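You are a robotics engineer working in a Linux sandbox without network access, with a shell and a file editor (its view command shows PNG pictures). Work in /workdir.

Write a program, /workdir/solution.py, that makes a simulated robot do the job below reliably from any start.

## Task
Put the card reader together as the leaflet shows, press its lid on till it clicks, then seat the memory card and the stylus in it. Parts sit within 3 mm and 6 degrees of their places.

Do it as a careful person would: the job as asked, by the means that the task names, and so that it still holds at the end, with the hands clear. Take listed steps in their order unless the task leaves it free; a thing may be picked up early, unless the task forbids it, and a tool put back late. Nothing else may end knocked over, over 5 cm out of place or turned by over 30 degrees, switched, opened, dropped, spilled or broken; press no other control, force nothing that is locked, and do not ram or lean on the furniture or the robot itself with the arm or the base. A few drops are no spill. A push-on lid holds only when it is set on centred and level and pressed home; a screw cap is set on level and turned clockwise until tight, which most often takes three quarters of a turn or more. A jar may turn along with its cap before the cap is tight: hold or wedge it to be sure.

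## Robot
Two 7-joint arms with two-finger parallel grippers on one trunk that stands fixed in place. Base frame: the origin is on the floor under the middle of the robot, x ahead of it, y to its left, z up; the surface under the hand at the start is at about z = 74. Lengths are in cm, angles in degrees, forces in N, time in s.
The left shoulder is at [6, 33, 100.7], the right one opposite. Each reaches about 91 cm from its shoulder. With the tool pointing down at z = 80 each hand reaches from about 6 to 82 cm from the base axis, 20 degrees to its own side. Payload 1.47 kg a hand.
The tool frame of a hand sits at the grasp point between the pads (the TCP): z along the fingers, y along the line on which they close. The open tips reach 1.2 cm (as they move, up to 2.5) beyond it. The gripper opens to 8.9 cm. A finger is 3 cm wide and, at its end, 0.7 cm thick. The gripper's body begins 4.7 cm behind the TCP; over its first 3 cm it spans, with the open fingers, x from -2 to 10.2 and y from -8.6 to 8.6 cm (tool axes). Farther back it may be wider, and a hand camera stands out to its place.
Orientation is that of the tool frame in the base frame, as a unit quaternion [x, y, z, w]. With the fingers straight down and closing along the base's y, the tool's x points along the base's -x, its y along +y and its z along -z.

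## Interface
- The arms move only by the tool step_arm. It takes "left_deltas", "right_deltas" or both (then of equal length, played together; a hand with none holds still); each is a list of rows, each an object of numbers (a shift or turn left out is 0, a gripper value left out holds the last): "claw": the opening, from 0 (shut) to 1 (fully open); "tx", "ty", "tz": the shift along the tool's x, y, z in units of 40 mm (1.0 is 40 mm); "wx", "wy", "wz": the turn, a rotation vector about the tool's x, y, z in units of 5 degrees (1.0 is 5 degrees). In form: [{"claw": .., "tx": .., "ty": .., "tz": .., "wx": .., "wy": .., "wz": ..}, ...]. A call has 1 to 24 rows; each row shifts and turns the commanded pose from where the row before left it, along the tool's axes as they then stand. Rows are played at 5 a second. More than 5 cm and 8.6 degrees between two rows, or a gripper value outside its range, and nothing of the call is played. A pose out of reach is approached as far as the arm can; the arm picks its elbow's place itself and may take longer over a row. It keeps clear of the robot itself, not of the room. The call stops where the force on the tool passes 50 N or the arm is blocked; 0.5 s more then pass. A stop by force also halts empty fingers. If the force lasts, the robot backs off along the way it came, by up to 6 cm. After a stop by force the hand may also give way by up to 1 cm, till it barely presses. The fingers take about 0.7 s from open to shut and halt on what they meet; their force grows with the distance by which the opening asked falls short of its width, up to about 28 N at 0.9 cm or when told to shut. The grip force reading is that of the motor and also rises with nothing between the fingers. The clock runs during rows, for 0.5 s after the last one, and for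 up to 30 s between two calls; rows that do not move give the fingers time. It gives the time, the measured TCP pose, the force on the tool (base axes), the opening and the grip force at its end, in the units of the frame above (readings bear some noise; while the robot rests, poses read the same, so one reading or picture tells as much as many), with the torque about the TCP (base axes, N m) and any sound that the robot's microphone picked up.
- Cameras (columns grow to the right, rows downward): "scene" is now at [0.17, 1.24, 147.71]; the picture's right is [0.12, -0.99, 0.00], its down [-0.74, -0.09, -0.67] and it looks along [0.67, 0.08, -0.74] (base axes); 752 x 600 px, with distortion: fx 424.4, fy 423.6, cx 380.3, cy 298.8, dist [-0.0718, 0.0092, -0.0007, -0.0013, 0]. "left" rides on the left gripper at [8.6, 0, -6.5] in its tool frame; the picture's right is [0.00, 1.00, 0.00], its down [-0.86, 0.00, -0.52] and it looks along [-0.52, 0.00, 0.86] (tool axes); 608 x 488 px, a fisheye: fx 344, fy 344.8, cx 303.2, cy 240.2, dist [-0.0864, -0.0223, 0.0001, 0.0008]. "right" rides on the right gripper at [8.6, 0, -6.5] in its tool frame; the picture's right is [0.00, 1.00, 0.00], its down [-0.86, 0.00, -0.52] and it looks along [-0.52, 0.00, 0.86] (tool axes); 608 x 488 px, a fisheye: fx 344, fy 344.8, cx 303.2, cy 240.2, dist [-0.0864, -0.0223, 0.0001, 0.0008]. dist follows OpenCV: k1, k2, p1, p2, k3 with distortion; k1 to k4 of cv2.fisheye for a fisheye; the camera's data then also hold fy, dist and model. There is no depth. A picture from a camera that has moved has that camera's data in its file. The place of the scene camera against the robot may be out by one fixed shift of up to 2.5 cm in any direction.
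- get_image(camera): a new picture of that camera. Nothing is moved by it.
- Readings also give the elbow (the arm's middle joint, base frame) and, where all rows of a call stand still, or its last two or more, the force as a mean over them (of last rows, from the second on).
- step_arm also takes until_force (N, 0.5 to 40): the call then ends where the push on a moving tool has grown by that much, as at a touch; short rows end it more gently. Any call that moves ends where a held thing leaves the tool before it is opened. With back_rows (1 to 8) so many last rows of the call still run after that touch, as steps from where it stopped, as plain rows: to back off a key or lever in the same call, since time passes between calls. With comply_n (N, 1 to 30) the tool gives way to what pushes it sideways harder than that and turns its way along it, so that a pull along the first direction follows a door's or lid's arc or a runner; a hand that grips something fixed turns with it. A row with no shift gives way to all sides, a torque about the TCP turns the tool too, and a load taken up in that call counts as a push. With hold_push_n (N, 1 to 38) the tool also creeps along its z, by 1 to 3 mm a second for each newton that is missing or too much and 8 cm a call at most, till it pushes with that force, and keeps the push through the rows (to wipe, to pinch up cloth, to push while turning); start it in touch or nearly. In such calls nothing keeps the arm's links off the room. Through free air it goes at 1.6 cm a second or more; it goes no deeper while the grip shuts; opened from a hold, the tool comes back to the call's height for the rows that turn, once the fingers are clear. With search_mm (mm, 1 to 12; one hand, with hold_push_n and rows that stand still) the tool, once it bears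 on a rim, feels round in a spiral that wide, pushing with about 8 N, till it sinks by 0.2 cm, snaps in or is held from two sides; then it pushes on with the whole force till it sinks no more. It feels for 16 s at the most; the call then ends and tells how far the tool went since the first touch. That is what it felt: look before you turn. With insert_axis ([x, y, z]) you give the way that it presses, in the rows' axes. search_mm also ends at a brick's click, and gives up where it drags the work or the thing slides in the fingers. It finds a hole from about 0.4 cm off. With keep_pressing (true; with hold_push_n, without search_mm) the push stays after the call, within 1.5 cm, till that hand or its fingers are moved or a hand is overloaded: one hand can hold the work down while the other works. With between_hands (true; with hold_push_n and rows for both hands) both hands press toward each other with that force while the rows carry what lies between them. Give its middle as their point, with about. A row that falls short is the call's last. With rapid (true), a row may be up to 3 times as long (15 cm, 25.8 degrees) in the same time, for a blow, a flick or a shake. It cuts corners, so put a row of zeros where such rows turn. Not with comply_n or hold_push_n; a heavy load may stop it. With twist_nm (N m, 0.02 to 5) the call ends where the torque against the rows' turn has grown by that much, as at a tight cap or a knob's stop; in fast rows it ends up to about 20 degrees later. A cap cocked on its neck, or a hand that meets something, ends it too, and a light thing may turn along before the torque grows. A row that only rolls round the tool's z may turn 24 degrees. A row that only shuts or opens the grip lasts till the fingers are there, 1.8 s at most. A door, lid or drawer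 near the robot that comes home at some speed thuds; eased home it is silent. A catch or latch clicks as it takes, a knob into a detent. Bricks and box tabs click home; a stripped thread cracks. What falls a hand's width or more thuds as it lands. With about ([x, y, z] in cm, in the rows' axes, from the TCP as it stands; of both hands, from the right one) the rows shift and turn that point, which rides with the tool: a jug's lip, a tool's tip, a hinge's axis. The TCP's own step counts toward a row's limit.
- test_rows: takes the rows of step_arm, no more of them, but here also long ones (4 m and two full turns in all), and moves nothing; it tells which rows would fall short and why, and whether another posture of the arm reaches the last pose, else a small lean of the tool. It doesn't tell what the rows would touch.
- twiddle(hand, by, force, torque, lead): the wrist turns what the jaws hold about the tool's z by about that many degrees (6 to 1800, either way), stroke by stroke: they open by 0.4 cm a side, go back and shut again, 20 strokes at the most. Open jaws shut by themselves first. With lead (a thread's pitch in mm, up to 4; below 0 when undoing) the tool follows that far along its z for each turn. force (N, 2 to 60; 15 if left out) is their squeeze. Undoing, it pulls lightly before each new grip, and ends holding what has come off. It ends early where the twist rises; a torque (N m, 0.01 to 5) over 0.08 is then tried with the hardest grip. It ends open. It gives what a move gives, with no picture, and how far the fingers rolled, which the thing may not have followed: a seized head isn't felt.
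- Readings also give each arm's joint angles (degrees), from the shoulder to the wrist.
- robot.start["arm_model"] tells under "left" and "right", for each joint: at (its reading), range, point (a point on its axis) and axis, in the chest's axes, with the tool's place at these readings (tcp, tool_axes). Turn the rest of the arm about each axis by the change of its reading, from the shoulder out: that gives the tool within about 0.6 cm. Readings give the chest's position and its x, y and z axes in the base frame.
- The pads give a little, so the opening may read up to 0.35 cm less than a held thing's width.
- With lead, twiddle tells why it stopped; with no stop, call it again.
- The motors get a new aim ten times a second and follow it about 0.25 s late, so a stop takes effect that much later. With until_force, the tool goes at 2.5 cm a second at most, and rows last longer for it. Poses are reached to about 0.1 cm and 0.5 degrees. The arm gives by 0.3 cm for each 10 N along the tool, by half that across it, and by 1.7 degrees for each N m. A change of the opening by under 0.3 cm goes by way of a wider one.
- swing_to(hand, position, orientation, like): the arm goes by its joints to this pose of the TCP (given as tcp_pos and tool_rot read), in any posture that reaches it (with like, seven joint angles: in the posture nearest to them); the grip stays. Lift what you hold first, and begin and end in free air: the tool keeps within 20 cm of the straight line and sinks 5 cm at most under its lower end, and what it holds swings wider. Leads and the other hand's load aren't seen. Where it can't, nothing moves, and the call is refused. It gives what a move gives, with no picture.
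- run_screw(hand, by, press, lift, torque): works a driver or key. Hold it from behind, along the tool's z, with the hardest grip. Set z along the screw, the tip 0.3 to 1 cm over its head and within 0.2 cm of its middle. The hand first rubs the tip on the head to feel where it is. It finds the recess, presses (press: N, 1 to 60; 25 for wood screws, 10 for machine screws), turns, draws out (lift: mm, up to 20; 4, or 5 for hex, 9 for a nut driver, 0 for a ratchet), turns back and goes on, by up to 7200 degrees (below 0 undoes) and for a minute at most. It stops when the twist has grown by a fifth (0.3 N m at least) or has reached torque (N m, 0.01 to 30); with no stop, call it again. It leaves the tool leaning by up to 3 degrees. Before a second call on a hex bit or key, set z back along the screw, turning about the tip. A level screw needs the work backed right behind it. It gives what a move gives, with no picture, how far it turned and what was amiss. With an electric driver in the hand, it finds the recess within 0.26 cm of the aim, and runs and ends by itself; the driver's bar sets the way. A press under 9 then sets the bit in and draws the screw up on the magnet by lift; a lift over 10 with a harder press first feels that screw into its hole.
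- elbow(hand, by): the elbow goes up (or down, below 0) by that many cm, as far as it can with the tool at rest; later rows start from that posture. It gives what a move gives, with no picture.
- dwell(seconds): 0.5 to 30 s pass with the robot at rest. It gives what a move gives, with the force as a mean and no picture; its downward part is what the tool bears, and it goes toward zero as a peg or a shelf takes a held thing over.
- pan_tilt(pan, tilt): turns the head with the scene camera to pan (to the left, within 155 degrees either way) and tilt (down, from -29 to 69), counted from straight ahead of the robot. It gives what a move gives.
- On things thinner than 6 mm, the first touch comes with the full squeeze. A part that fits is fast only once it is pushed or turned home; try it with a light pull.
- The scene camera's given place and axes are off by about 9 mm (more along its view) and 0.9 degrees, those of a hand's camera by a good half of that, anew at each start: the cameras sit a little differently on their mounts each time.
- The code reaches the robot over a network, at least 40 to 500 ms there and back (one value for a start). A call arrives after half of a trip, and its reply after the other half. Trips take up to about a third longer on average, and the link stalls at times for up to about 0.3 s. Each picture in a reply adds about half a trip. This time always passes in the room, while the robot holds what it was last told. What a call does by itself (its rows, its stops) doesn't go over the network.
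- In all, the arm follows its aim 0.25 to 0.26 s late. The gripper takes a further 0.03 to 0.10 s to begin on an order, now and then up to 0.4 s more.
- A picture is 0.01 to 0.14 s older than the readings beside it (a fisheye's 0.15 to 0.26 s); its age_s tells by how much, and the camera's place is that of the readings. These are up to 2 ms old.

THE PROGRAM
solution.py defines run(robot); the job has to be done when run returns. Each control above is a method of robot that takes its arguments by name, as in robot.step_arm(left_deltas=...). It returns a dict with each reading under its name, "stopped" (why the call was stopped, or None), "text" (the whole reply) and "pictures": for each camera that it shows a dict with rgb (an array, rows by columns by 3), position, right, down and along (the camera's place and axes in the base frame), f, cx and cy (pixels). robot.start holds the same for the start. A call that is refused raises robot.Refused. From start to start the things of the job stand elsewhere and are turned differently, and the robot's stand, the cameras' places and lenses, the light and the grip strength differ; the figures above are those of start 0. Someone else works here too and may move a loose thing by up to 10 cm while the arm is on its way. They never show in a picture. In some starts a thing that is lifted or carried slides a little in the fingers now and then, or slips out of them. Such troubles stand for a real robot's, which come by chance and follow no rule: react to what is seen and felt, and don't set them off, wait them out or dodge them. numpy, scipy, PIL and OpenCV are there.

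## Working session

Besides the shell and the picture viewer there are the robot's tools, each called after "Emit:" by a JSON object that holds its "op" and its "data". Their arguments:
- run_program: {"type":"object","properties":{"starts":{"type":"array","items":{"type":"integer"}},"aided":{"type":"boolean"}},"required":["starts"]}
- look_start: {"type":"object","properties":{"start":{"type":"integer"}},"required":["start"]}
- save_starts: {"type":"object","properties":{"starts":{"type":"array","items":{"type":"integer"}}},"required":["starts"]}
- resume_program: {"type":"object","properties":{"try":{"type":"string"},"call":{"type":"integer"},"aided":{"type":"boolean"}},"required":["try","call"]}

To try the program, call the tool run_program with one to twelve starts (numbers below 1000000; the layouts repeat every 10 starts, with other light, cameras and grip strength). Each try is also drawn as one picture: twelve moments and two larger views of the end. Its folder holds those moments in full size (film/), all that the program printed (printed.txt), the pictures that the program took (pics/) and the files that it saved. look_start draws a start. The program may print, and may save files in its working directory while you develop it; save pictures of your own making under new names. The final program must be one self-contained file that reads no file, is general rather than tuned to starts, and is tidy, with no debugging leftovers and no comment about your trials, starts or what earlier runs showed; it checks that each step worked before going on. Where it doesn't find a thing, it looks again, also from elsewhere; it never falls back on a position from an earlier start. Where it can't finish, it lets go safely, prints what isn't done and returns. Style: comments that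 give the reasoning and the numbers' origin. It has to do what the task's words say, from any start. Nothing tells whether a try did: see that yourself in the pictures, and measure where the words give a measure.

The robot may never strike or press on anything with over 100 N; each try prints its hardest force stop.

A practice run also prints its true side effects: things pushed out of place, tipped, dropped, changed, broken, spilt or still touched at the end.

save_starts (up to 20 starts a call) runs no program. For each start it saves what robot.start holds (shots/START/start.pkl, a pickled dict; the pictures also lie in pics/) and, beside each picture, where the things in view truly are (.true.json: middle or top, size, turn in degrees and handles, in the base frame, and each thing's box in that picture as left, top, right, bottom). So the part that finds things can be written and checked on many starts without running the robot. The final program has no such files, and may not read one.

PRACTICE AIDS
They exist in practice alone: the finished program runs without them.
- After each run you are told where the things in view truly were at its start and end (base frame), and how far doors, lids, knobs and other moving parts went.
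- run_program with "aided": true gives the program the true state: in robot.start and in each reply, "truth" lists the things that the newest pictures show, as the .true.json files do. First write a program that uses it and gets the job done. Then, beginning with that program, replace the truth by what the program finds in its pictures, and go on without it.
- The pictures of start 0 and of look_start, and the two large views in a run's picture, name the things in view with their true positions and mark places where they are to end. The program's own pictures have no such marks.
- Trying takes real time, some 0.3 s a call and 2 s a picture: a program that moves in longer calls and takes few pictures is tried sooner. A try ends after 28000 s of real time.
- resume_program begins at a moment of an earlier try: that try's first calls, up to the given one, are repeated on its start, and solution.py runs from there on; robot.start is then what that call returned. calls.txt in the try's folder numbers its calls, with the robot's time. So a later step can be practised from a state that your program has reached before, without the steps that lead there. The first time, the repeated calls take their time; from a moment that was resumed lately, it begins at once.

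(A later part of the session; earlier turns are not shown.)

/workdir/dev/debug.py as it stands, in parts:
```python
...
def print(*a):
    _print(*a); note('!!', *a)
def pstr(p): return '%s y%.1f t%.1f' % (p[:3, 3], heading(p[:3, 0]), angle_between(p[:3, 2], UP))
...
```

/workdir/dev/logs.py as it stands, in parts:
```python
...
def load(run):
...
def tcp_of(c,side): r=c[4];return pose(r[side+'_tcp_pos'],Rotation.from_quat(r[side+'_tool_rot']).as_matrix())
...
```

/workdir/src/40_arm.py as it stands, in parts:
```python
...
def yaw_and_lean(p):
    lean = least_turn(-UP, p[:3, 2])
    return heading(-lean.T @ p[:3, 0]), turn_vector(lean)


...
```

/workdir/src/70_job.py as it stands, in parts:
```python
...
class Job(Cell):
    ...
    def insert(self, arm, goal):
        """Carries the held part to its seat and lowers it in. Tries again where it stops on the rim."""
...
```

View /workdir/runs/011_start0/film.png

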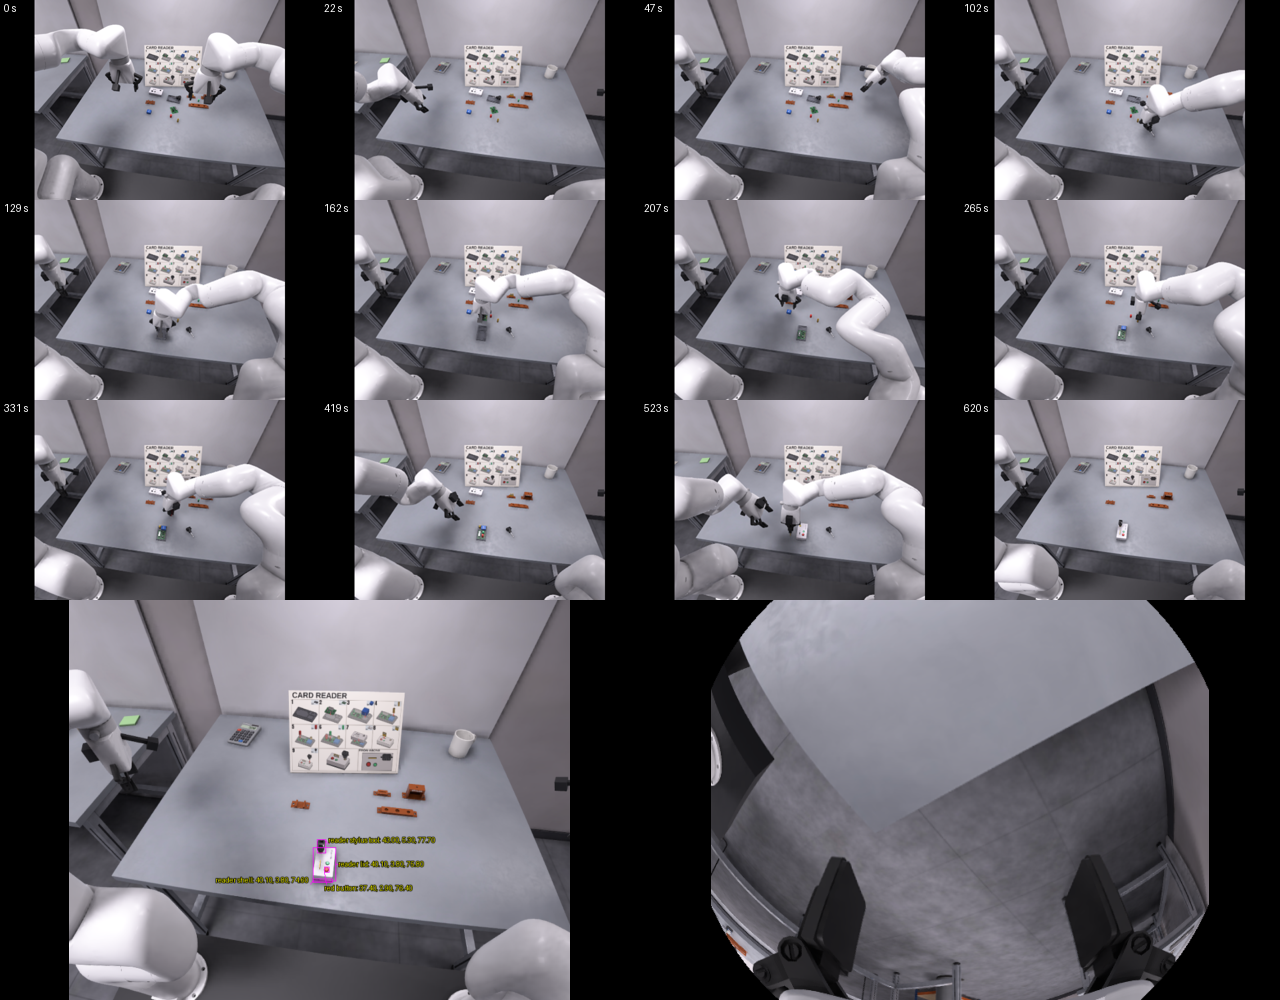

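```bash
cd /workdir; grep -v '^\[20\]   ' runs/011_start7/notes.txt | cut -c1-190
```

```text
[2]     swing_to left [33.3, -0.2, -65.2, 116.1, -0.3, 63.8, -89.8]
[4]     swing_to right [-20.1, -0.3, -11.7, 116.4, -0.2, 63.7, -89.7]
[7]     elbow left [31.5, -17.6, -45.3, 145.7, 8.9, 42.0, -79.3]
[7]    TEXT ['left hand out of reach, approached as far as the arm can: row 1']
[16]     swing_to left [31.5, 0.1, -63.6, 115.9, 0.1, 64.2, -90.4]
[24]     leaflet [84.4 -3.1 74. ] y-80.0 t0.0 
[24]     stand [ 72.48 -24.94  74.  ] y90.1 t0.0 
[24]     rack [ 63.98 -18.42  74.  ] y90.1 t0.0 
[24]     cradle [62.52 14.99 74.  ] y89.9 t0.0 
[24]     card holder [ 71.99 -13.42  74.  ] y90.1 t0.0 
[24]     lid [50.97 16.58 74.  ] y-71.6 t0.0 
[24]     battery [58.31  6.62 74.  ] y120.8 t0.0 
[24]     board [70.39  5.55 74.  ] y-145.7 t0.0 
[24]     button [72.73 11.28 74.  ] y-10.5 t0.0 
[24]     pipe [58.68 -6.29 74.  ] y-4.2 t0.0 
[24]     card [ 71.99 -13.4   74.37] y-90.4 t0.7 
[24]     sleeve [67.34 -4.55 74.  ] y10.9 t0.0 
[24]     stylus [ 84.05 -21.37  75.01] y27.2 t90.0 
[24]     shell [ 44.7 -11.8  74. ] y78.0 t0.0 
[24]    lost set() cpu 42
[24] mounts [ 0.06  0.89 -0.36 -0.22  0.2   0.02] [ 0.31 -0.6   1.66 -0.11  0.68  0.46]
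[24] == advance shell lost set() t 42
[24] plan shell ('left', 'w5.00', 'cost 3.8', 'final', 'tilt 0->0', 'goal [46.  0. 74.] y0.0 t0.0') cpu 1
[31]    stop {'until_force': 4.0} [ 45.11 -12.21  77.26] F [0.2, 0.0, 0.3] w 5.66 stopped in row 9 (left hand): touch
[31] !! shell: the fingers met something on their way to the shell
[35] == advance shell lost {'shell'} t 108
[35] search shell
[37]     swing_to left [25.7, -0.1, -57.6, 116.0, -0.2, 64.0, -90.0]
[41]   found [ 44.85 -11.91  74.  ] y78.2 t0.0 cpu 4
[41] == advance shell lost set() t 118
[41] plan shell ('left', 'w5.00', 'cost 3.8', 'final', 'tilt 0->0', 'goal [46.  0. 74.] y0.0 t0.0') cpu 1
[49] picked shell [ 44.93 -11.91  74.  ] y78.1 t0.0 w 5.04 vs plan mm[ 0. -0. -1.] deg[ 0. -0.  0.]
[52]   fit set_down shell 0.61/432
[53]    stop {'until_force': 3.0} [45.93  0.04 76.91] F [-0.3, 0.1, -0.1] w 5.04 stopped in row 11 (left hand): touch
[57] set down; goal [46.  0. 74.] y0.0 t0.0 lost set()
[57] == advance board lost set() t 167
[57] plan board ('left', 'w0.78', 'cost 4.4', 'final', 'tilt 15->15', 'goal [44.64  0.05 74.7 ] y-0.2 t0.0') cpu 1
[62] !! board: the board is not where it was
[66] == advance board lost {'board'} t 184
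[66] search board
[71]   found [73.71 -3.61 73.94] y-148.2 t12.0 cpu 4
[71] == advance board lost set() t 196
[71] plan board ('right', 'w0.78', 'cost 5.0', 'final', 'tilt 21->15', 'goal [44.62  0.09 74.7 ] y-0.2 t0.0') cpu 1
[78] picked board [73.68 -3.59 74.  ] y-148.8 t0.0 w 0.77 vs plan mm[-0.   0.   1.2] deg[-0. -0. -0.]
[79]  beside [-11.39  -0.96  -3.88] cpu 0.3
[83]  watcher [-6.06 14.63 11.41] tool y [0. 1. 0.] twist 141 73
[85]   fit sight board 0.72/594 shell 0.67/683
[85]  sight held mm[0.2 0.3 0.3] deg[-0.3 -0.1  0.2] reader mm[-0.3 -0.   0.2] deg[-0.   0.   0.1] home [43.84  1.22 78.25]
[87]    stop {'until_force': 3.0} [43.86  1.09 78.16] F [-0.1, -0.9, 0.5] w 0.77 stopped in row 17 (right hand): touch
[87]  inserted at [43.86  1.09 78.16]
[92]   fit inspect board 0.76/911 shell 0.61/750
[92] inspect board True [ 0.04 -0.04  0.37  0.01] lost set() seated ['shell']
[92] == advance battery lost set() t 237
[92] plan battery ('left', 'w2.80', 'cost 4.1', 'final', 'tilt 0->0', 'goal [48.82 -0.87 74.28] y179.6 t0.0') cpu 5
[102] !! battery: the fingers missed the battery
[106] == advance battery lost {'battery'} t 290
[106] search battery
[108]     elbow left [-19.0, 19.6, 30.3, 117.8, 13.3, 42.7, -90.1]
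[108]    TEXT ['left hand out of reach, approached as far as the arm can: row 1']
[111]   found [55.52  4.91 74.  ] y133.3 t0.0 cpu 2
[111] == advance battery lost set() t 301
[111] plan battery ('left', 'w2.80', 'cost 4.1', 'final', 'tilt 0->0', 'goal [48.77 -0.87 74.28] y179.7 t0.0') cpu 2
[118] picked battery [55.55  4.93 74.  ] y133.6 t0.0 w 2.78 vs plan mm[ 0.   0.  -0.5] deg[0. 0. 0.]
[119]  beside [-3.96  6.02 -1.22] cpu 0.3
[121]  watcher [ 15.15 -10.21  13.27] tool y [-0.01 -1.   -0.  ] twist 48 -49
[123]   fit sight battery 0.91/254 board 0.78/876 shell 0.65/661
[123]  sight held mm[-2.5  0.5 -0.2] deg[-0.2  0.1  0.3] reader mm[ 1.1  0.3 -0.5] deg[-0.   0.1 -0.1] home [48.49 -0.82 78.1 ]
[125]    stop {'until_force': 3.0} [48.45 -0.79 78.11] F [0.0, -0.9, 0.7] w 2.78 stopped in row 14 (left hand): touch
[125]  inserted at [48.45 -0.79 78.11]
[130]   fit inspect battery 0.97/203 board 0.70/813 shell 0.57/680
[130] inspect battery True [0.02 0.03 0.78 0.61] lost set() seated ['shell', 'board']
[130] == advance sleeve lost set() t 346
[130] plan sleeve ('right', 'w1.10', 'cost 5.0', 'final', 'tilt 0->0', 'goal [48.86  1.51 74.25] y179.4 t0.0') cpu 4
[132]     swing_to left [-3.3, 0.0, -28.6, 116.0, -0.1, 64.1, -90.1]
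[140] picked sleeve [67.36 -4.59 74.  ] y-64.3 t0.0 w 1.03 vs plan mm[-0.  -0.  -0.2] deg[0. 0. 0.]
[141]  beside [-3.05 -4.97 -1.25] cpu 0.3
[144]  watcher [ 6.36 15.55 13.22] tool y [-0.01 -1.   -0.  ] twist -52 55
[146]   fit sight sleeve 0.64/182 board 0.86/519 shell 0.55/652
[146]  sight held mm[ 1.3 -0.4  0.1] deg[-0.3 -0.3  0. ] reader mm[-1.2 -0.5  0.3] deg[-0.1  0.1  0.2] home [48.82  1.38 78.93]
[148]    stop {'until_force': 3.0} [48.87  1.34 79.41] F [-0.4, 0.1, 0.7] w 1.03 stopped in row 10 (right hand): touch
[149]    stop {'until_force': 3.0} [48.74  1.43 78.89] F [-0.1, 0.3, -0.3] w 0.99 stopped in row 15 (right hand): touch
[149]  inserted at [48.74  1.43 78.89]
[154]   fit inspect sleeve 0.65/264 board 0.70/773 shell 0.51/627
[154] inspect sleeve True [ 0.04 -0.06  1.99  0.  ] lost set() seated ['shell', 'board', 'battery']
[154] == advance button lost set() t 393
[154] plan button ('left', 'w1.28', 'cost 5.4', 'final', 'tilt 0->0', 'goal [43.11 -0.77 75.25] y-90.7 t0.0') cpu 3
[156]     swing_to right [-11.7, 0.0, -20.4, 115.9, 0.3, 64.0, -90.5]
[163] picked button [72.78 11.27 74.  ] y167.9 t0.0 w 1.29 vs plan mm[-0.  -0.  -0.8] deg[0. 0. 0.]
[164]  beside [-5.99  1.07 -0.25] cpu 0.3
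[166]  watcher [ 12.79 -10.22  13.42] tool y [ 1.   -0.01 -0.  ] twist 125 -43
[168]   fit sight button 0.48/174 board 0.74/664
[168]  sight held mm[0.2 0.5 0.7] deg[-0.1 -3.2 -0. ] reader mm[ 1.7 -0.5  0. ] deg[-0. -0.  0.] home [43.2  -1.45 78.6 ]
[170]    stop {'until_force': 3.0} [43.24 -1.45 79.14] F [-0.8, 0.5, 0.0] w 1.29 stopped in row 9 (left hand): touch
[171]    stop {'until_force': 3.0} [43.15 -1.54 79.15] F [-0.7, 0.4, 0.5] w 1.29 stopped in row 10 (left hand): touch
[172]    stop {'until_force': 3.0} [43.26 -1.56 78.73] F [0.6, -0.3, 0.1] w 1.29 stopped in row 12 (left hand): touch
[173]    stop {'until_force': 8} [43.38 -1.55 78.7 ] F [-0.5, -0.3, 1.4] w 1.29 stopped in row 6 (left hand): touch
[173]  inserted at [43.38 -1.55 78.7 ]
[178]   fit inspect button 0.76/343 board 0.72/695
[178] inspect button True [0.01 0.   0.88 0.  ] lost set() seated ['shell', 'board', 'battery', 'sleeve']
[178] == advance pipe lost set() t 472
[178] plan pipe ('right', 'w0.98', 'cost 5.6', 'final', 'tilt 0->0', 'goal [45.55 -0.98 74.88] y134.7 t0.0') cpu 4
[181]     swing_to left [-19.8, -0.1, -12.1, 116.0, -0.1, 64.0, -90.0]
[188] picked pipe [58.66 -6.29 74.  ] y-169.5 t0.0 w 1.00 vs plan mm[0.  0.  1.1] deg[0. 0. 0.]
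[189]  beside [-7.09 -2.79 -0.62] cpu 0.3
[191]  watcher [11.34  6.57 11.43] tool y [-0.71 -0.7   0.  ] twist -88 47
[193]   fit sight pipe 0.77/178 board 0.72/803
[193]  sight held mm[2.  0.5 0. ] deg[0.1 0.  0. ] reader mm[-1.1  0.2 -0. ] deg[-0. -0.  0.] home [46.15 -1.65 78.77]
[195]    stop {'until_force': 3.0} [46.12 -1.7  78.67] F [-0.1, -0.9, 0.4] w 1.0 stopped in row 16 (right hand): touch
[195]  inserted at [46.12 -1.7  78.67]
[200]   fit inspect pipe 0.80/240 board 0.66/659
[200] inspect pipe True [ 0.01 -0.01  1.01  0.  ] lost set() seated ['shell', 'board', 'battery', 'sleeve', 'button']
[200] == advance lid lost set() t 515
[200] plan lid ('right', 'w5.60', 'cost 3.3', 'final', 'tilt 0->0', 'goal [45.99 -0.   74.58] y-0.7 t0.0') cpu 1
[209] picked lid [50.94 16.55 73.99] y-71.6 t0.0 w 5.59 vs plan mm[ 0.   0.  -0.5] deg[0. 0. 0.]
[210]  beside [-1.91  8.02 -0.92] cpu 0.3
[213]  watcher [-5.88 14.01 13.51] tool y [0.01 1.   0.  ] twist 118 73
[215]   fit sight lid 0.62/898 board 0.79/649 shell 0.67/489
[215]  sight held mm[-0.9  0.3 -0.2] deg[ 0.2 -0.1  0.1] reader mm[ 1.3 -0.7 -0. ] deg[-0.1 -0.   0.4] home [46.19 -0.09 78.04]
[217]    stop {'until_force': 3.0} [46.28 -0.12 78.12] F [-0.4, 0.1, 0.5] w 5.59 stopped in row 15 (right hand): touch
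[217]  inserted at [46.28 -0.12 78.12]
[223]  watcher [ 9.93  9.96 11.89] tool y [0. 1. 0.] twist 126 49
[225]    stop {'until_force': 3.0} [46.28 -0.03 79.56] F [0.3, 0.4, -0.1] w 3.66 stopped in row 14 (right hand): touch
[226]    TEXT ['heard: snap']
[226]    stop {'hold_push_n': 22} [46.45  0.14 79.37] F [-4.2, -3.3, 22.2] w 3.87 
[227]    stop {} [46.12 -0.33 79.77] F [0.5, 0.0, 0.6] w 3.6 stopped in row 6 (right hand): the held thing left the tool
[229] pressed lid 1
[231]   fit inspect_lid lid 0.68/1130
[231] inspect lid True [ 0.   -0.07  0.    0.  ] lost set() seated ['shell', 'board', 'battery', 'sleeve', 'button', 'pipe']
[231] == advance card lost set() t 601
[231] plan card ('right', 'w0.21', 'cost 4.0', 'final', 'tilt 16->15', 'goal [44.49  0.95 75.07] y-0.4 t0.0') cpu 2
[240] picked card [ 72.01 -13.36  74.37] y-90.2 t0.4 w 0.24 vs plan mm[-0.  0. -0.] deg[ 0. -0.  0.]
[241]  beside [-1.11 -4.99 -0.15] cpu 0.2
[244]  watcher [ 0.35 11.63 12.06] tool y [-0.01 -1.   -0.  ] twist -39 67
[246]   fit sight card 0.76/151 lid 0.85/705
[246]  sight held mm[ 0.5 -0.4  0.9] deg[ 0.   0.1 -0.1] reader mm[-1.8  0.1 -0. ] deg[ 0.   0.  -0.1] home [45.2   0.87 80.17]
[249]    stop {'until_force': 3.0} [45.14  0.97 80.08] F [-0.1, -0.2, 0.7] w 0.17 stopped in row 5 (right hand): touch
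[249]  inserted at [45.14  0.97 80.08]
[254]   fit inspect card 0.95/183 lid 0.81/906
[254] inspect card True [ 0.17 -0.16  2.22  0.01] lost set() seated ['shell', 'board', 'battery', 'sleeve', 'button', 'pipe', 'lid']
[254] == advance stylus lost set() t 662
[254] plan stylus ('right', 'w6.90', 'cost 13.7', '', 'tilt 30->30', 'goal [ 50.99 -15.27  75.  ] y-60.0 t90.0') cpu 11
[263] picked stylus [ 83.96 -21.41  75.01] y28.4 t90.0 w 6.90 vs plan mm[0.  0.6 0. ] deg[-0.  0. -0.]
[267]     elbow right [71.4, 22.6, -40.1, 131.9, -27.2, 35.9, 116.2]
[267]    TEXT ['right hand out of reach, approached as far as the arm can: row 1']
[268]   fit set_down stylus 0.71/261
[269]    stop {'until_force': 3.0} [ 48.08 -16.87  76.59] F [-0.4, 0.1, 0.1] w 6.9 stopped in row 10 (right hand): touch
[273] set down; goal [ 50.99 -15.27  75.  ] y-60.0 t90.0 lost set()
[273] == advance stylus lost set() t 701
[273] plan stylus ('left', 'w2.75', 'cost 7.2', 'final', 'tilt 45->45', 'goal [48.67  1.26 74.26] y-0.1 t0.0') cpu 5
[275]     swing_to right [-25.4, 0.1, -6.5, 115.8, -0.1, 64.2, -89.9]
[282] picked stylus [ 51.14 -15.13  75.01] y-59.7 t90.0 w 2.82 vs plan mm[-0.   0.6  0. ] deg[ 0.  0. -0.]
[283]  beside [ 3.36 -1.01 -5.12] cpu 0.3
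[286]     elbow left [-39.4, 20.5, 57.0, 135.0, 53.6, 33.1, 58.2]
[286]    TEXT ['left hand out of reach, approached as far as the arm can: row 1']
[287]  watcher [ 10.53 -12.88  10.72] tool y [ 1. -0. -0.] twist 58 -59
[289]   fit sight stylus 0.70/361 lid 0.86/794
[289]  sight held mm[ 0.6  1.3 -1.9] deg[-0.   0.  -0.1] reader mm[1.6 0.5 0. ] deg[-0. -0.  0.] home [48.67  3.29 82.39]
[291]     elbow left [-23.2, 18.8, 48.8, 129.5, 57.9, 32.5, 63.0]
[291]    TEXT ['left hand out of reach, approached as far as the arm can: row 1']
[293]    stop {'until_force': 3.0} [48.64  3.38 82.46] F [-0.6, -0.6, 0.0] w 2.82 stopped in row 12 (left hand): touch
[293]  inserted at [48.64  3.38 82.46]
[298]   fit inspect stylus 0.84/371 lid 0.76/806
[298] inspect stylus True [0.04 0.   0.22 0.04] lost set() seated ['shell', 'board', 'battery', 'sleeve', 'button', 'pipe', 'lid', 'card']
[301] !! The card reader is put together.
```

```bash
cd /workdir; ls runs/011_start7/film | tail -4; python - <<'E'
import sys;sys.path.insert(0,'dev')
from logs import *
V,C=load('011_start7')
for n in list(range(26,33))+list(range(44,50))+list(range(97,104))+list(range(114,119)):
    c=C[n];r=c[4];print(n,c[2],c[3],r['left_tcp_pos'],'w',r['left_grip_width'],'t',r['time_s'],'yaw %.1f'%yaw_and_lean(tcp_of(c,'left'))[0],[(t['name'][-7:],t['centre'],t['yaw']) for t in r.get('truth') or [] if ('shell' if n<60 else 'battery') in t['name']])
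E
for s in 3 0; do grep -v '^\[2[0-9]\]    ' runs/011_start$s/notes.txt | grep -E 'sight held|inserted|inspect [a-z]* (T|F)|stop|!!|plan' | cut -c1-150; done
```

```text
08_398s.png
09_525s.png
10_649s.png
11_822s.png
26 step_arm {'left_deltas': 23} [45.98, -5.8, 81.32] w 8.86 t 95.2 yaw -101.8 [('r shell', [44.7, -11.9, 74.6], 78.0)]
[23] plan shell ('right', 'w5.00', 'cost 7.3', 'final', 'tilt 13->0', 'goal [45. -7. 74.] y0.0 t0.0') cpu 1
[27] !! shell: the shell lies differently from what was thought
[31] plan shell ('left', 'w5.00', 'cost 3.7', 'final', 'tilt 0->0', 'goal [45. -7. 74.] y0.0 t0.0') cpu 1
[40] picked shell [ 48.85 -14.07  74.  ] y11.6 t0.0 w 5.02 vs plan mm[ 0.   0.  -0.9] deg[0. 0. 0.]
[44]    stop {'until_force': 3.0} [45.12 -6.96 76.9 ] F [-0.1, 0.4, 0.3] w 5.02 stopped in row 12 (left hand): touch
[48] plan board ('left', 'w0.78', 'cost 4.7', 'final', 'tilt 16->0', 'goal [43.56 -6.91 74.7 ] y0.1 t0.0') cpu 1
[55] picked board [59.   26.3  74.57] y31.6 t16.1 w 0.82 vs plan mm[ 0.  -0.2 -0.6] deg[0. 0. 0.]
[61]  sight held mm[-0.8  0.7  0.1] deg[-0.6 -0.2  0.1] reader mm[ 0.2  0.1 -0.3] deg[ 0.1 -0.  -0.1] home [42.27 -5.73 78.09]
[63]    stop {'until_force': 3.0} [42.42 -5.82 78.16] F [0.1, -0.1, 0.5] w 0.82 stopped in row 16 (left hand): touch
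[63]  inserted at [42.42 -5.82 78.16]
[68] inspect board True [0.02 0.03 0.29 0.02] lost set() seated ['shell']
[68] plan battery ('left', 'w2.80', 'cost 4.1', 'final', 'tilt 0->0', 'goal [47.99 -7.72 74.29] y-179.7 t0.0') cpu 5
[78] picked battery [60.07 14.11 74.  ] y89.1 t0.0 w 2.80 vs plan mm[ 0.   0.  -0.7] deg[0. 0. 0.]
[83]  sight held mm[ 0.3  0.6 -0.6] deg[-0.2 -0.   0.1] reader mm[-0.4 -0.  -0.5] deg[0.1 0.1 0. ] home [47.84 -7.69 78.13]
[85]    stop {'until_force': 3.0} [47.87 -7.74 78.15] F [-0.8, 0.1, 0.2] w 2.8 stopped in row 16 (left hand): touch
[85]  inserted at [47.87 -7.74 78.15]
[90] inspect battery True [ 0.01 -0.04  0.61  0.48] lost set() seated ['shell', 'board']
[90] plan sleeve ('left', 'w1.10', 'cost 5.0', 'final', 'tilt 0->0', 'goal [47.96 -5.41 74.24] y0.1 t0.0') cpu 4
[99] picked sleeve [59.32 18.94 74.  ] y47.3 t0.0 w 1.08 vs plan mm[0.  0.  1.6] deg[0. 0. 0.]
[105]  sight held mm[-1.1  0.6  0.7] deg[-0.4 -0.1  0. ] reader mm[ 0.  -0.2  0.7] deg[-0.1 -0.  -0.1] home [48.08 -5.5  78.54]
[107]    stop {'until_force': 3.0} [48.13 -5.48 78.58] F [-1.0, 0.6, 0.3] w 1.08 stopped in row 16 (left hand): touch
[107]  inserted at [48.13 -5.48 78.58]
[112] inspect sleeve True [ 0.07 -0.06  0.56  0.  ] lost set() seated ['shell', 'board', 'battery']
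[112] plan button ('left', 'w1.28', 'cost 5.1', 'final', 'tilt 0->0', 'goal [42.41 -8.31 75.21] y-90.2 t0.0') cpu 4
[122] picked button [42.95  5.58 74.  ] y3.2 t0.0 w 1.28 vs plan mm[-0.  -0.   1.2] deg[0. 0. 0.]
[129]  sight held mm[-0.7  0.7 -0.3] deg[-0.1 -0.2  0. ] reader mm[ 0.1 -0.1 -0. ] deg[-0.  -0.   0.1] home [42.32 -8.92 78.7 ]
[132]    stop {'until_force': 3.0} [42.38 -8.82 78.78] F [-0.9, 0.4, 0.5] w 1.28 stopped in row 15 (left hand): touch
[132]  inserted at [42.38 -8.82 78.78]
[137] inspect button True [0.01 0.03 0.98 0.  ] lost set() seated ['shell', 'board', 'battery', 'sleeve']
[137] plan pipe ('left', 'w0.98', 'cost 5.6', 'final', 'tilt 0->0', 'goal [44.55 -8.31 74.84] y-0.6 t0.0') cpu 4
[147] picked pipe [56.56 -1.46 74.  ] y50.4 t0.0 w 0.98 vs plan mm[-0.  -0.  -0.2] deg[0. 0. 0.]
[153]  sight held mm[-0.2  0.8 -0.3] deg[-0.1  0.   0. ] reader mm[-0.1  0.1  0. ] deg[ 0.   0.  -0.2] home [44.98 -8.37 79.04]
[155]    stop {'until_force': 3.0} [45.04 -8.38 78.97] F [0.0, 0.1, -0.4] w 0.98 stopped in row 16 (left hand): touch
[155]  inserted at [45.04 -8.38 78.97]
[160] inspect pipe True [ 0.06 -0.01  2.31  0.02] lost set() seated ['shell', 'board', 'battery', 'sleeve', 'button']
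[160] plan lid ('left', 'w5.60', 'cost 3.2', 'final', 'tilt 0->0', 'goal [45.14 -7.46 74.58] y-0.7 t0.0') cpu 1
[170] picked lid [58.64  6.5  73.99] y173.6 t0.0 w 5.64 vs plan mm[-0.   0.   0.4] deg[0. 0. 0.]
[177]  sight held mm[ 0.2  0.7 -0.5] deg[-0.  -0.1  0.2] reader mm[ 0.3 -0.1 -0.1] deg[ 0.1 -0.   0.1] home [45.11 -7.46 77.95]
[179]    stop {'until_force': 3.0} [45.2  -7.38 78.04] F [0.7, -1.1, -0.2] w 5.64 stopped in row 14 (left hand): touch
[179]  inserted at [45.2  -7.38 78.04]
[188]    stop {'until_force': 3.0} [45.24 -7.31 79.58] F [-0.6, 0.4, 1.1] w 3.6 stopped in row 12 (left hand): touch
[189]    stop {'hold_push_n': 22} [45.43 -7.63 79.39] F [-3.0, 4.0, 22.7] w 3.67 
[190]    stop {} [45.06 -7.22 79.47] F [-0.3, 0.1, 0.3] w 3.9 stopped in row 6 (left hand): the held thing left the tool
[194] inspect lid True [ 0.   -0.09  0.09  0.  ] lost set() seated ['shell', 'board', 'battery', 'sleeve', 'button', 'pipe']
[194] plan card ('left', 'w0.21', 'cost 4.1', 'final', 'tilt 1->0', 'goal [43.61 -6.23 75.04] y-1.1 t0.0') cpu 2
[203] picked card [67.02  1.59 74.38] y-89.3 t1.3 w 0.21 vs plan mm[ 0.   0.  -0.4] deg[0. 0. 0.]
[209]  sight held mm[-0.4  0.6  0.2] deg[-0.4  0.  -0.2] reader mm[ 0.  -0.3 -0. ] deg[ 0.  0. -0.] home [43.65 -6.3  79.58]
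[212]    stop {'until_force': 3.0} [43.69 -6.32 79.47] F [-0.6, 0.1, 0.6] w 0.21 stopped in row 5 (left hand): touch
[212]  inserted at [43.69 -6.32 79.47]
[217] inspect card True [ 0.05 -0.17  2.57  0.14] lost set() seated ['shell', 'board', 'battery', 'sleeve', 'button', 'pipe', 'lid']
[217] plan stylus ('right', 'w2.05', 'cost 3.2', 'final', 'tilt 0->0', 'goal [48.15 -6.53 74.22] y-1.1 t0.0') cpu 6
[225] picked stylus [67.06 -5.38 73.96] y-12.1 t0.3 w 2.13 vs plan mm[-0.   0.   0.2] deg[ 0. -0.  0.]
[231]  sight held mm[1.2 0.1 0.1] deg[ 0.4 -0.  -0.1] reader mm[-1.4 -0.3 -0. ] deg[-0.  -0.   0.1] home [47.9  -6.58 82.41]
[234]    stop {'until_force': 3.0} [47.98 -6.5  82.42] F [-1.0, 0.5, 0.0] w 2.09 stopped in row 13 (right hand): touch
[234]  inserted at [47.98 -6.5  82.42]
[239] inspect stylus True [ 0.07 -0.01  0.49  0.04] lost set() seated ['shell', 'board', 'battery', 'sleeve', 'button', 'pipe', 'lid', 'card']
[242] !! The card reader is put together.
[23] plan stylus ('right', 'w2.75', 'cost 11.9', '', 'tilt 6->0', 'goal [ 39.01 -14.72  75.  ] y120.0 t90.0') cpu 7
[32] picked stylus [69.44  0.88 75.15] y-12.9 t79.1 w 2.81 vs plan mm[-0.  -0.7 -0.1] deg[ 0. -0. -0.]
[37]    stop {'until_force': 3.0} [ 45.78 -10.69  77.28] F [-0.9, 0.9, 0.4] w 2.81 stopped in row 11 (right hand): touch
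[41] plan shell ('right', 'w5.00', 'cost 4.1', 'final', 'tilt 0->0', 'goal [40.  4. 74.] y0.0 t0.0') cpu 1
[48] picked shell [67.65 -1.02 74.  ] y-98.6 t0.0 w 5.04 vs plan mm[ 0.  -0.  -0.5] deg[0. 0. 0.]
[52]    stop {'until_force': 3.0} [41.25  4.06 76.9 ] F [0.3, 0.3, 0.3] w 5.04 stopped in row 11 (right hand): touch
[56] plan board ('right', 'w0.78', 'cost 4.0', 'final', 'tilt 0->0', 'goal [38.59  4.11 74.7 ] y0.1 t0.0') cpu 1
[64] picked board [58.31 -1.84 74.  ] y-156.4 t0.0 w 0.80 vs plan mm[ 0.  0. -0.] deg[0. 0. 0.]
[71]  sight held mm[ 0.7  0.3 -0.1] deg[-0.  -0.1  0. ] reader mm[-0.2  0.  -0.2] deg[0.  0.  0.1] home [37.18  5.23 78.15]
[74]    stop {'until_force': 3.0} [37.11  5.21 78.09] F [0.7, -0.5, 0.0] w 0.8 stopped in row 16 (right hand): touch
[74]  inserted at [37.11  5.21 78.09]
[79] inspect board True [0.02 0.   0.57 0.07] lost set() seated ['shell']
[79] plan battery ('right', 'w2.80', 'cost 4.2', 'final', 'tilt 0->0', 'goal [42.87  3.32 74.29] y0.2 t0.0') cpu 4
[90] picked battery [53.75 14.24 74.  ] y172.6 t0.0 w 2.80 vs plan mm[-0.  -0.   0.7] deg[0. 0. 0.]
[96]  sight held mm[-0.7  0.3 -0. ] deg[-0.   0.1  0. ] reader mm[-0.4 -0.3  0.1] deg[-0.   0.  -0.1] home [42.95  3.24 78.04]
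[98]    stop {'until_force': 3.0} [42.94  3.25 78.01] F [-0.4, -0.2, 0.0] w 2.8 stopped in row 15 (right hand): touch
[98]  inserted at [42.94  3.25 78.01]
[103] inspect battery True [ 0.05 -0.01  1.61  0.53] lost set() seated ['shell', 'board']
[103] plan sleeve ('right', 'w1.10', 'cost 5.1', 'final', 'tilt 0->0', 'goal [42.87  5.6  74.31] y0.1 t0.0') cpu 5
[113] picked sleeve [49.31 -4.76 74.  ] y89.3 t0.0 w 1.06 vs plan mm[-0.  -0.  -1.2] deg[0. 0. 0.]
[120]  sight held mm[2.1 0.5 0.4] deg[-0.2 -0.4 -0. ] reader mm[ 0.1 -0.2 -0.2] deg[-0.  -0.1  0.1] home [42.71  5.49 79.04]
[122]    stop {'until_force': 3.0} [42.64  5.54 79.04] F [0.4, 0.2, -0.2] w 1.06 stopped in row 15 (right hand): touch
[122]  inserted at [42.64  5.54 79.04]
[127] inspect sleeve True [ 0.03 -0.06  1.12  0.  ] lost set() seated ['shell', 'board', 'battery']
[127] plan button ('right', 'w1.28', 'cost 5.0', 'final', 'tilt 0->0', 'goal [37.19  3.28 75.23] y90.4 t0.0') cpu 4
[137] picked button [52.31 -0.18 74.  ] y-143.9 t0.0 w 1.25 vs plan mm[-0.   0.  -0.1] deg[0. 0. 0.]
[142]  sight held mm[1.7 0.2 0.2] deg[-0.1 -0.1 -0. ] reader mm[-0.3  0.1  0. ] deg[0. 0. 0.] home [37.14  2.71 78.73]
[144]    stop {'until_force': 3.0} [37.22  2.78 78.85] F [0.3, 0.1, -0.2] w 1.25 stopped in row 15 (right hand): touch
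[145]    stop {'until_force': 8} [37.26  2.78 78.85] F [-0.8, -0.6, 1.1] w 1.25 stopped in row 6 (right hand): touch
[145]  inserted at [37.26  2.78 78.85]
[150] inspect button True [0.05 0.1  1.45 0.  ] lost set() seated ['shell', 'board', 'battery', 'sleeve']
[150] plan pipe ('right', 'w0.98', 'cost 5.7', 'final', 'tilt 0->0', 'goal [39.36  3.23 74.81] y0.7 t0.0') cpu 3
[159] picked pipe [ 68.38 -18.52  74.  ] y97.6 t0.0 w 1.00 vs plan mm[-0.   0.  -0.8] deg[0. 0. 0.]
[166]  sight held mm[ 0.6  0.2 -0.4] deg[-0.2 -0.   0. ] reader mm[ 0.3 -0.  -0. ] deg[-0.  -0.  -0.1] home [39.75  3.16 79.06]
[168]    stop {'until_force': 3.0} [39.77  3.16 79.04] F [-0.1, 0.3, 0.1] w 1.0 stopped in row 16 (right hand): touch
[168]  inserted at [39.77  3.16 79.04]
[173] inspect pipe True [ 0.03 -0.    1.06  0.  ] lost set() seated ['shell', 'board', 'battery', 'sleeve', 'button']
[173] plan lid ('left', 'w5.60', 'cost 3.8', 'final', 'tilt 0->0', 'goal [39.97  4.14 74.58] y0.9 t0.0') cpu 1
[181] picked lid [72.27 12.42 74.  ] y-98.0 t0.0 w 5.61 vs plan mm[-0.  -0.   0.2] deg[0. 0. 0.]
[188]  sight held mm[-0.   0.6 -0.3] deg[ 0.4 -0.4  0.3] reader mm[0.6 0.3 0.3] deg[ 0.1 -0.  -0.2] home [40.06  4.11 77.98]
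[191]    stop {'until_force': 3.0} [40.13  4.06 78.11] F [0.7, -0.5, 0.2] w 5.61 stopped in row 15 (left hand): touch
[191]  inserted at [40.13  4.06 78.11]
[199]    stop {'until_force': 3.0} [40.05  3.98 79.57] F [-0.3, -0.8, -0.1] w 3.57 stopped in row 13 (left hand): touch
[200]    stop {'hold_push_n': 22} [40.28  3.75 79.39] F [-4.5, 3.1, 21.3] w 3.75 
[201]    stop {} [40.28  3.76 79.45] F [0.2, 1.6, 2.2] w 3.6 stopped in row 2 (left hand): the held thing left the tool
[205] inspect lid True [ 0.   -0.06  0.24  0.  ] lost set() seated ['shell', 'board', 'battery', 'sleeve', 'button', 'pipe']
[205] plan card ('right', 'w0.21', 'cost 4.0', 'final', 'tilt 16->15', 'goal [38.65  5.12 75.11] y0.3 t0.0') cpu 2
[213] picked card [ 71.98 -13.57  74.51] y-89.9 t0.9 w 0.20 vs plan mm[ 0.  -0.   0.6] deg[0. 0. 0.]
[219]  sight held mm[-0.1 -0.1 -0.7] deg[-0.   0.2  0. ] reader mm[-1.2 -0.5  0. ] deg[0.  0.  0.1] home [39.46  5.01 80.27]
[222]  inserted at [39.33  4.96 80.15]
[227] inspect card True [ 0.1  -0.15  2.03  0.41] lost set() seated ['shell', 'board', 'battery', 'sleeve', 'button', 'pipe', 'lid']
[227] plan stylus ('left', 'w2.75', 'cost 7.2', 'final', 'tilt 45->45', 'goal [42.94  5.38 74.26] y0.6 t0.0') cpu 5
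[237] picked stylus [ 39.01 -14.5   75.01] y119.3 t90.0 w 2.80 vs plan mm[0.  0.1 0. ] deg[0. 0. 0.]
[243]  sight held mm[ 0.3 -0.2 -0.4] deg[-0.1  0.2  0.1] reader mm[ 1.4 -0.3 -0. ] deg[0.  0.  0.2] home [42.91  7.57 82.29]
[246]    stop {'until_force': 3.0} [43.03  7.56 82.31] F [-0.1, 0.4, 0.5] w 2.8 stopped in row 13 (left hand): touch
[246]  inserted at [43.03  7.56 82.31]
[251] inspect stylus True [0.07 0.01 0.23 0.12] lost set() seated ['shell', 'board', 'battery', 'sleeve', 'button', 'pipe', 'lid', 'card']
[255] !! The card reader is put together.Traceback (most recent call last):
  File "<stdin>", line 5, in <module>
KeyError: 'left_tcp_pos'
```

```bash
cd /workdir; python - <<'E'
import sys;sys.path.insert(0,'dev')
from logs import *
V,C=load('011_start7')
for n in list(range(26,33))+list(range(44,50))+list(range(96,104))+list(range(114,119)):
    c=C[n];r=c[4];T=[(t['centre'],t['yaw']) for t in r.get('truth') or [] if ('shell' if n<60 else 'battery') in t['name']]
    if c[2]=='get_image': print(n,'img',T,pstr(V[n].things['shell' if n<60 else 'battery']));continue
    print(n,c[3],r['left_tcp_pos'],'w',r['left_grip_width'],'t',r['time_s'],'yaw %.1f'%yaw_and_lean(tcp_of(c,'left'))[0],T)
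E
python - <<'E'
import cv2
im=cv2.imread('/workdir/runs/011_start0/film.png');cv2.imwrite('/tmp/a.png',cv2.resize(im[825:895,280:370],None,fx=9,fy=9,interpolation=cv2.INTER_CUBIC))
E
ls runs/011_start0 runs/011_start0/film
```

```text
26 {'left_deltas': 23} [45.98, -5.8, 81.32] w 8.86 t 95.2 yaw -101.8 [([44.7, -11.9, 74.6], 78.0)]
27 img [([44.7, -11.9, 74.6], 78.0)] [ 44.702 -11.796  74.001] yaw 78.00 tilt 0.00
28 {'left_deltas': 6} [44.68, -11.57, 81.25] w 8.86 t 97.8 yaw -101.8 [([44.7, -11.9, 74.6], 78.0)]
29 img [([44.7, -11.9, 74.6], 78.0)] [ 44.702 -11.796  74.001] yaw 78.00 tilt 0.00
30 {'left_deltas': 5} [44.81, -12.02, 79.17] w 5.66 t 101.1 yaw -101.8 [([44.7, -11.9, 74.6], 78.0)]
31 {'left_deltas': 9, 'until_force': 4.0} [45.11, -12.21, 77.26] w 5.66 t 103.9 yaw -101.8 [([44.8, -11.9, 74.6], 78.0)]
32 {'left_deltas': 2} [45.1, -12.18, 77.22] w 5.66 t 105.1 yaw -101.8 [([44.8, -11.9, 74.6], 78.0)]
44 img [([44.8, -11.9, 74.6], 78.0)] [ 44.845 -11.908  74.   ] yaw 78.16 tilt 0.00
45 {'left_deltas': 6} [44.9, -11.72, 81.36] w 8.89 t 143.4 yaw -101.9 [([44.8, -11.9, 74.6], 78.0)]
46 img [([44.8, -11.9, 74.6], 78.0)] [ 44.845 -11.908  74.   ] yaw 78.16 tilt 0.00
47 {'left_deltas': 5} [45.05, -11.88, 79.27] w 5.67 t 147.1 yaw -101.9 [([44.8, -11.9, 74.6], 78.0)]
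48 {'left_deltas': 9, 'until_force': 4.0} [44.88, -12.04, 76.66] w 5.67 t 149.7 yaw -101.9 [([44.8, -11.9, 74.6], 78.0)]
49 {'left_deltas': 3} [45.01, -12.1, 76.89] w 5.04 t 151.4 yaw -101.9 [([45.0, -12.0, 74.6], 78.0)]
96 img [([58.3, 6.6, 74.9], 120.0)] [58.301  6.629 74.002] yaw 120.04 tilt 0.00
97 {'left_deltas': 6} [58.5, 6.7, 81.96] w 6.85 t 275.9 yaw 119.9 [([58.3, 6.6, 74.9], 120.0)]
98 img [([58.3, 6.6, 74.9], 120.0)] [58.301  6.629 74.002] yaw 120.04 tilt 0.00
99 {'left_deltas': 5} [58.3, 6.76, 80.09] w 3.55 t 279.4 yaw 120.4 [([58.3, 6.6, 74.9], 120.0)]
100 {'left_deltas': 9, 'until_force': 4.0} [58.02, 6.59, 77.99] w 3.55 t 282.0 yaw 120.4 [([58.3, 6.6, 74.9], 120.0)]
101 {'left_deltas': 3} [58.11, 6.52, 78.23] w 0.0 t 283.7 yaw 120.1 [([57.2, 5.7, 74.9], 134.0)]
102 {'left_deltas': 3} [58.08, 6.5, 78.25] w 3.52 t 285.6 yaw 120.1 [([55.6, 4.8, 74.9], 134.0)]
103 {'left_deltas': 2} [58.09, 6.5, 78.25] w 3.52 t 286.9 yaw 120.1 [([55.6, 4.8, 74.9], 134.0)]
114 {'left_deltas': 6} [55.66, 4.76, 82.33] w 6.75 t 311.5 yaw 133.5 [([55.5, 4.9, 74.9], 134.0)]
115 img [([55.5, 4.9, 74.9], 134.0)] [55.523  4.911 74.002] yaw 133.26 tilt 0.00
116 {'left_deltas': 5} [55.38, 4.78, 80.39] w 3.49 t 314.9 yaw 133.6 [([55.5, 4.9, 74.9], 134.0)]
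117 {'left_deltas': 9, 'until_force': 4.0} [55.27, 5.14, 77.81] w 3.46 t 317.7 yaw 133.6 [([55.5, 4.9, 74.9], 134.0)]
118 {'left_deltas': 3} [55.25, 5.14, 77.83] w 2.78 t 319.4 yaw 133.6 [([55.5, 4.9, 74.9], 134.0)]
runs/011_start0:
calls.txt
film
film.png
log.pkl
notes.txt
pics
printed.txt
solution.py

runs/011_start0/film:
00_0s.png
01_22s.png
02_47s.png
03_102s.png
04_129s.png
05_162s.png
06_207s.png
07_265s.png
08_331s.png
09_419s.png
10_523s.png
11_620s.png
```

```bash
cd /workdir; python - <<'E'
import sys;sys.path.insert(0,'dev')
from logs import *
V,C=load('011_start7')
for n in list(range(1,9))+[15,16,17]+list(range(24,50))+list(range(93,104)):
    c=C[n];r=c[4]
    if c[2]=='get_image' or 'right_deltas' in c[3]: continue
    print(n,c[2][:5],c[3].get('left_deltas'),r['left_tcp_pos'],'t',r['time_s'],r['left_joint angles'],r['left_elbow'])
print(C[2][4]['text'][:700])
E
```

```text
1 step_ 21 [46.06, 57.79, 97.41] t 5.2 [33.4, -0.1, -65.1, 115.8, -0.2, 64.0, -89.7] [10.21, 35.77, 130.05]
2 swing None [45.95, 57.88, 97.32] t 7.5 [33.3, -0.2, -65.2, 116.1, -0.3, 63.8, -89.8] [10.21, 35.77, 130.05]
4 swing None [45.89, 57.9, 97.31] t 15.7 [33.3, -0.4, -65.1, 116.2, -0.5, 63.8, -89.7] [10.39, 35.96, 130.23]
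6 step_ 10 [44.86, 37.27, 89.55] t 23.4 [39.3, -20.7, -53.1, 145.8, 2.9, 41.5, -74.7] [2.78, 41.11, 129.1]
7 elbow None [44.86, 37.26, 89.54] t 24.7 [31.5, -17.6, -45.3, 145.7, 8.9, 42.0, -79.3] [3.53, 38.76, 129.37]
15 step_ 12 [45.9, 57.72, 97.4] t 39.2 [31.7, -0.4, -63.4, 115.9, -0.4, 64.3, -89.8] [10.09, 36.04, 130.01]
16 swing None [45.86, 57.95, 97.32] t 41.5 [31.5, 0.1, -63.6, 115.9, 0.1, 64.2, -90.4] [10.55, 35.91, 130.09]
26 step_ 23 [45.98, -5.8, 81.32] t 95.2 [58.4, 28.4, -15.8, 106.4, 10.1, 46.6, 115.7] [16.85, 17.99, 124.14]
28 step_ 6 [44.68, -11.57, 81.25] t 97.8 [61.1, 34.1, -14.2, 97.2, 10.2, 50.1, 120.9] [17.13, 15.6, 122.13]
30 step_ 5 [44.81, -12.02, 79.17] t 101.1 [61.0, 36.5, -13.8, 97.1, 10.7, 47.5, 120.8] [17.45, 14.63, 121.18]
31 step_ 9 [45.11, -12.21, 77.26] t 103.9 [60.4, 39.1, -13.2, 96.3, 11.3, 45.6, 120.4] [17.89, 13.97, 120.03]
32 step_ 2 [45.1, -12.18, 77.22] t 105.1 [60.4, 39.1, -13.3, 96.3, 11.3, 45.6, 120.4] [17.89, 13.97, 120.03]
33 step_ 10 [45.03, -12.17, 81.21] t 108.0 [61.0, 35.0, -14.1, 95.9, 10.1, 50.1, 121.2] [17.36, 15.17, 121.9]
36 step_ 23 [45.89, 57.91, 97.62] t 116.0 [25.7, -0.3, -57.6, 115.7, -0.4, 64.5, -89.9] [10.24, 35.83, 130.13]
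37 swing None [45.89, 57.92, 97.3] t 118.2 [25.7, -0.1, -57.6, 116.0, -0.2, 64.0, -90.0] [10.43, 35.76, 129.9]
43 step_ 23 [46.15, -6.34, 81.5] t 140.8 [56.0, 28.7, -13.0, 105.4, 8.4, 46.8, 117.0] [17.57, 18.36, 123.77]
45 step_ 6 [44.9, -11.72, 81.36] t 143.4 [58.8, 34.0, -11.6, 96.8, 8.4, 50.0, 121.8] [17.75, 16.09, 121.92]
47 step_ 5 [45.05, -11.88, 79.27] t 147.1 [58.5, 36.4, -11.2, 96.6, 8.9, 47.8, 121.5] [18.13, 15.06, 121.07]
48 step_ 9 [44.88, -12.04, 76.66] t 149.7 [58.3, 39.1, -10.7, 96.9, 9.5, 44.9, 121.3] [18.52, 14.45, 120.13]
49 step_ 3 [45.01, -12.1, 76.89] t 151.4 [58.3, 39.0, -10.7, 96.7, 9.5, 45.1, 121.4] [18.52, 14.45, 120.13]
94 step_ 24 [60.61, 2.25, 82.68] t 271.3 [6.9, 41.6, 28.6, 86.8, -19.7, 55.7, -7.7] [28.21, 27.88, 119.39]
95 step_ 5 [61.38, 1.34, 82.27] t 273.3 [9.2, 45.4, 28.9, 80.8, -23.3, 60.1, -17.0] [29.44, 27.1, 117.93]
97 step_ 6 [58.5, 6.7, 81.96] t 275.9 [0.0, 36.5, 32.0, 97.3, -23.3, 53.1, -18.9] [26.97, 30.37, 121.24]
99 step_ 5 [58.3, 6.76, 80.09] t 279.4 [0.5, 37.8, 31.0, 98.5, -24.3, 50.4, -17.6] [27.59, 29.97, 121.02]
100 step_ 9 [58.02, 6.59, 77.99] t 282.0 [1.4, 39.6, 29.9, 99.3, -25.4, 48.0, -16.6] [27.99, 29.82, 120.25]
101 step_ 3 [58.11, 6.52, 78.23] t 283.7 [1.1, 39.4, 30.2, 99.4, -25.3, 47.8, -17.1] [28.07, 29.77, 120.45]
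102 step_ 3 [58.08, 6.5, 78.25] t 285.6 [1.1, 39.3, 30.2, 99.4, -25.2, 47.8, -17.1] [28.07, 29.77, 120.45]
103 step_ 2 [58.09, 6.5, 78.25] t 286.9 [1.1, 39.3, 30.2, 99.4, -25.2, 47.8, -17.1] [28.07, 29.77, 120.45]
time_s: 7.5
left_tcp_pos: [45.95, 57.88, 97.32]
left_tool_rot: [0.874, -0.485, 0.0, -0.002]
left_wrist_force: [-0.2, 0.3, 0.1]
left_ft_torque: [0.02, -0.01, 0.0]
left_grip_width: 8.86
left_finger_force: 0.1
left_joint angles: [33.3, -0.2, -65.2, 116.1, -0.3, 63.8, -89.8]
left_elbow: [10.21, 35.77, 130.05]
right_tcp_pos: [40.62, -22.13, 104.29]
right_tool_rot: [0.0, 1.0, 0.0, 0.0]
right_wrist_force: [0.3, 0.5, 0.6]
right_ft_torque: [-0.01, -0.03, 0.03]
right_grip_width: 8.88
right_finger_force: 0.0
right_joint angles: [78.0, -36.3, -46.0, 125.3, -25.5, 82.5, -138.3]
right_elbow: [6.8, -47.92, 126.68]
chest position: [-0.01, -0.01, 100.69]
chest axes: [[1.0, 0.0, 0.0], [0.0, 1.0, 0.0], [0.0, 0
```

```bash
cd /workdir; sed -n 28,32p runs/011_start7/calls.txt | cut -c1-400; cat > /tmp/e.py <<'E'
import sys;sys.path.insert(0,'/workdir/dev')
from logs import *
for run in sys.argv[1:]:
    V,C=load(run);out={'left':[],'right':[]}
    ns=sorted(C)
    for n in ns:
        c=C[n]
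        if c[2]!='step_arm' or c[3].get('until_force')!=4.0 or c[4]['stopped']: continue
        side='left' if 'left_deltas' in c[3] else 'right'
        a,b,d=(tcp_of(C[k],side)[:3,3] for k in (n-1,n,n+1))
        out[side].append(np.r_[(b-a)*10+[0,0,25],(d-b)*10])
    for s in out:
        if out[s]: print(run,s,len(out[s]),'descent rms',np.sqrt((np.array(out[s])**2).mean(0)).round(1))
E
OMP_NUM_THREADS=1 python /tmp/e.py 009_start7 011_start7 010_start0 011_start0 010_start3 011_start3 009_start6 010_start1 010_start8
```

```text
28 97.8 s step_arm
29 98.2 s get_image
30 101.1 s step_arm
31 103.9 s step_arm
32 105.1 s step_arm
009_start7 left 3 descent rms [1.8 1.6 1.8 0.2 0.1 0.1]
009_start7 right 2 descent rms [0.4 2.6 2.4 0.2 0.2 0.2]
011_start7 left 5 descent rms [1.9 2.5 2.  0.7 0.4 1.5]
011_start7 right 6 descent rms [2.6 0.8 1.5 0.2 0.3 0.4]
010_start0 left 4 descent rms [0.4 1.  1.5 0.1 0.2 0.2]
010_start0 right 8 descent rms [1.3 1.  1.3 0.2 0.2 0.4]
011_start0 left 2 descent rms [1.2 0.4 0.4 0.2 0.3 0.3]
011_start0 right 8 descent rms [1.  1.2 1.1 0.1 0.1 0.2]
010_start3 left 6 descent rms [1.1 1.5 0.8 0.4 0.2 0.6]
010_start3 right 1 descent rms [1.3 0.7 0.6 0.  0.1 0.2]
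011_start3 left 8 descent rms [1.1 0.9 0.9 0.4 0.2 0.3]
011_start3 right 1 descent rms [0.8 0.2 1.2 0.2 0.4 0.2]
009_start6 left 5 descent rms [0.8 0.5 0.7 0.1 0.4 0.1]
009_start6 right 5 descent rms [1.  1.4 1.6 0.1 0.2 0.2]
010_start1 left 8 descent rms [0.5 0.5 0.5 0.2 0.2 0.2]
010_start1 right 3 descent rms [0.4 0.3 0.8 0.1 0.3 0.2]
010_start8 left 9 descent rms [1.1 1.4 1.7 0.1 0.2 0.4]
010_start8 right 1 descent rms [2.4 0.1 1.9 0.  0.1 0.1]
```

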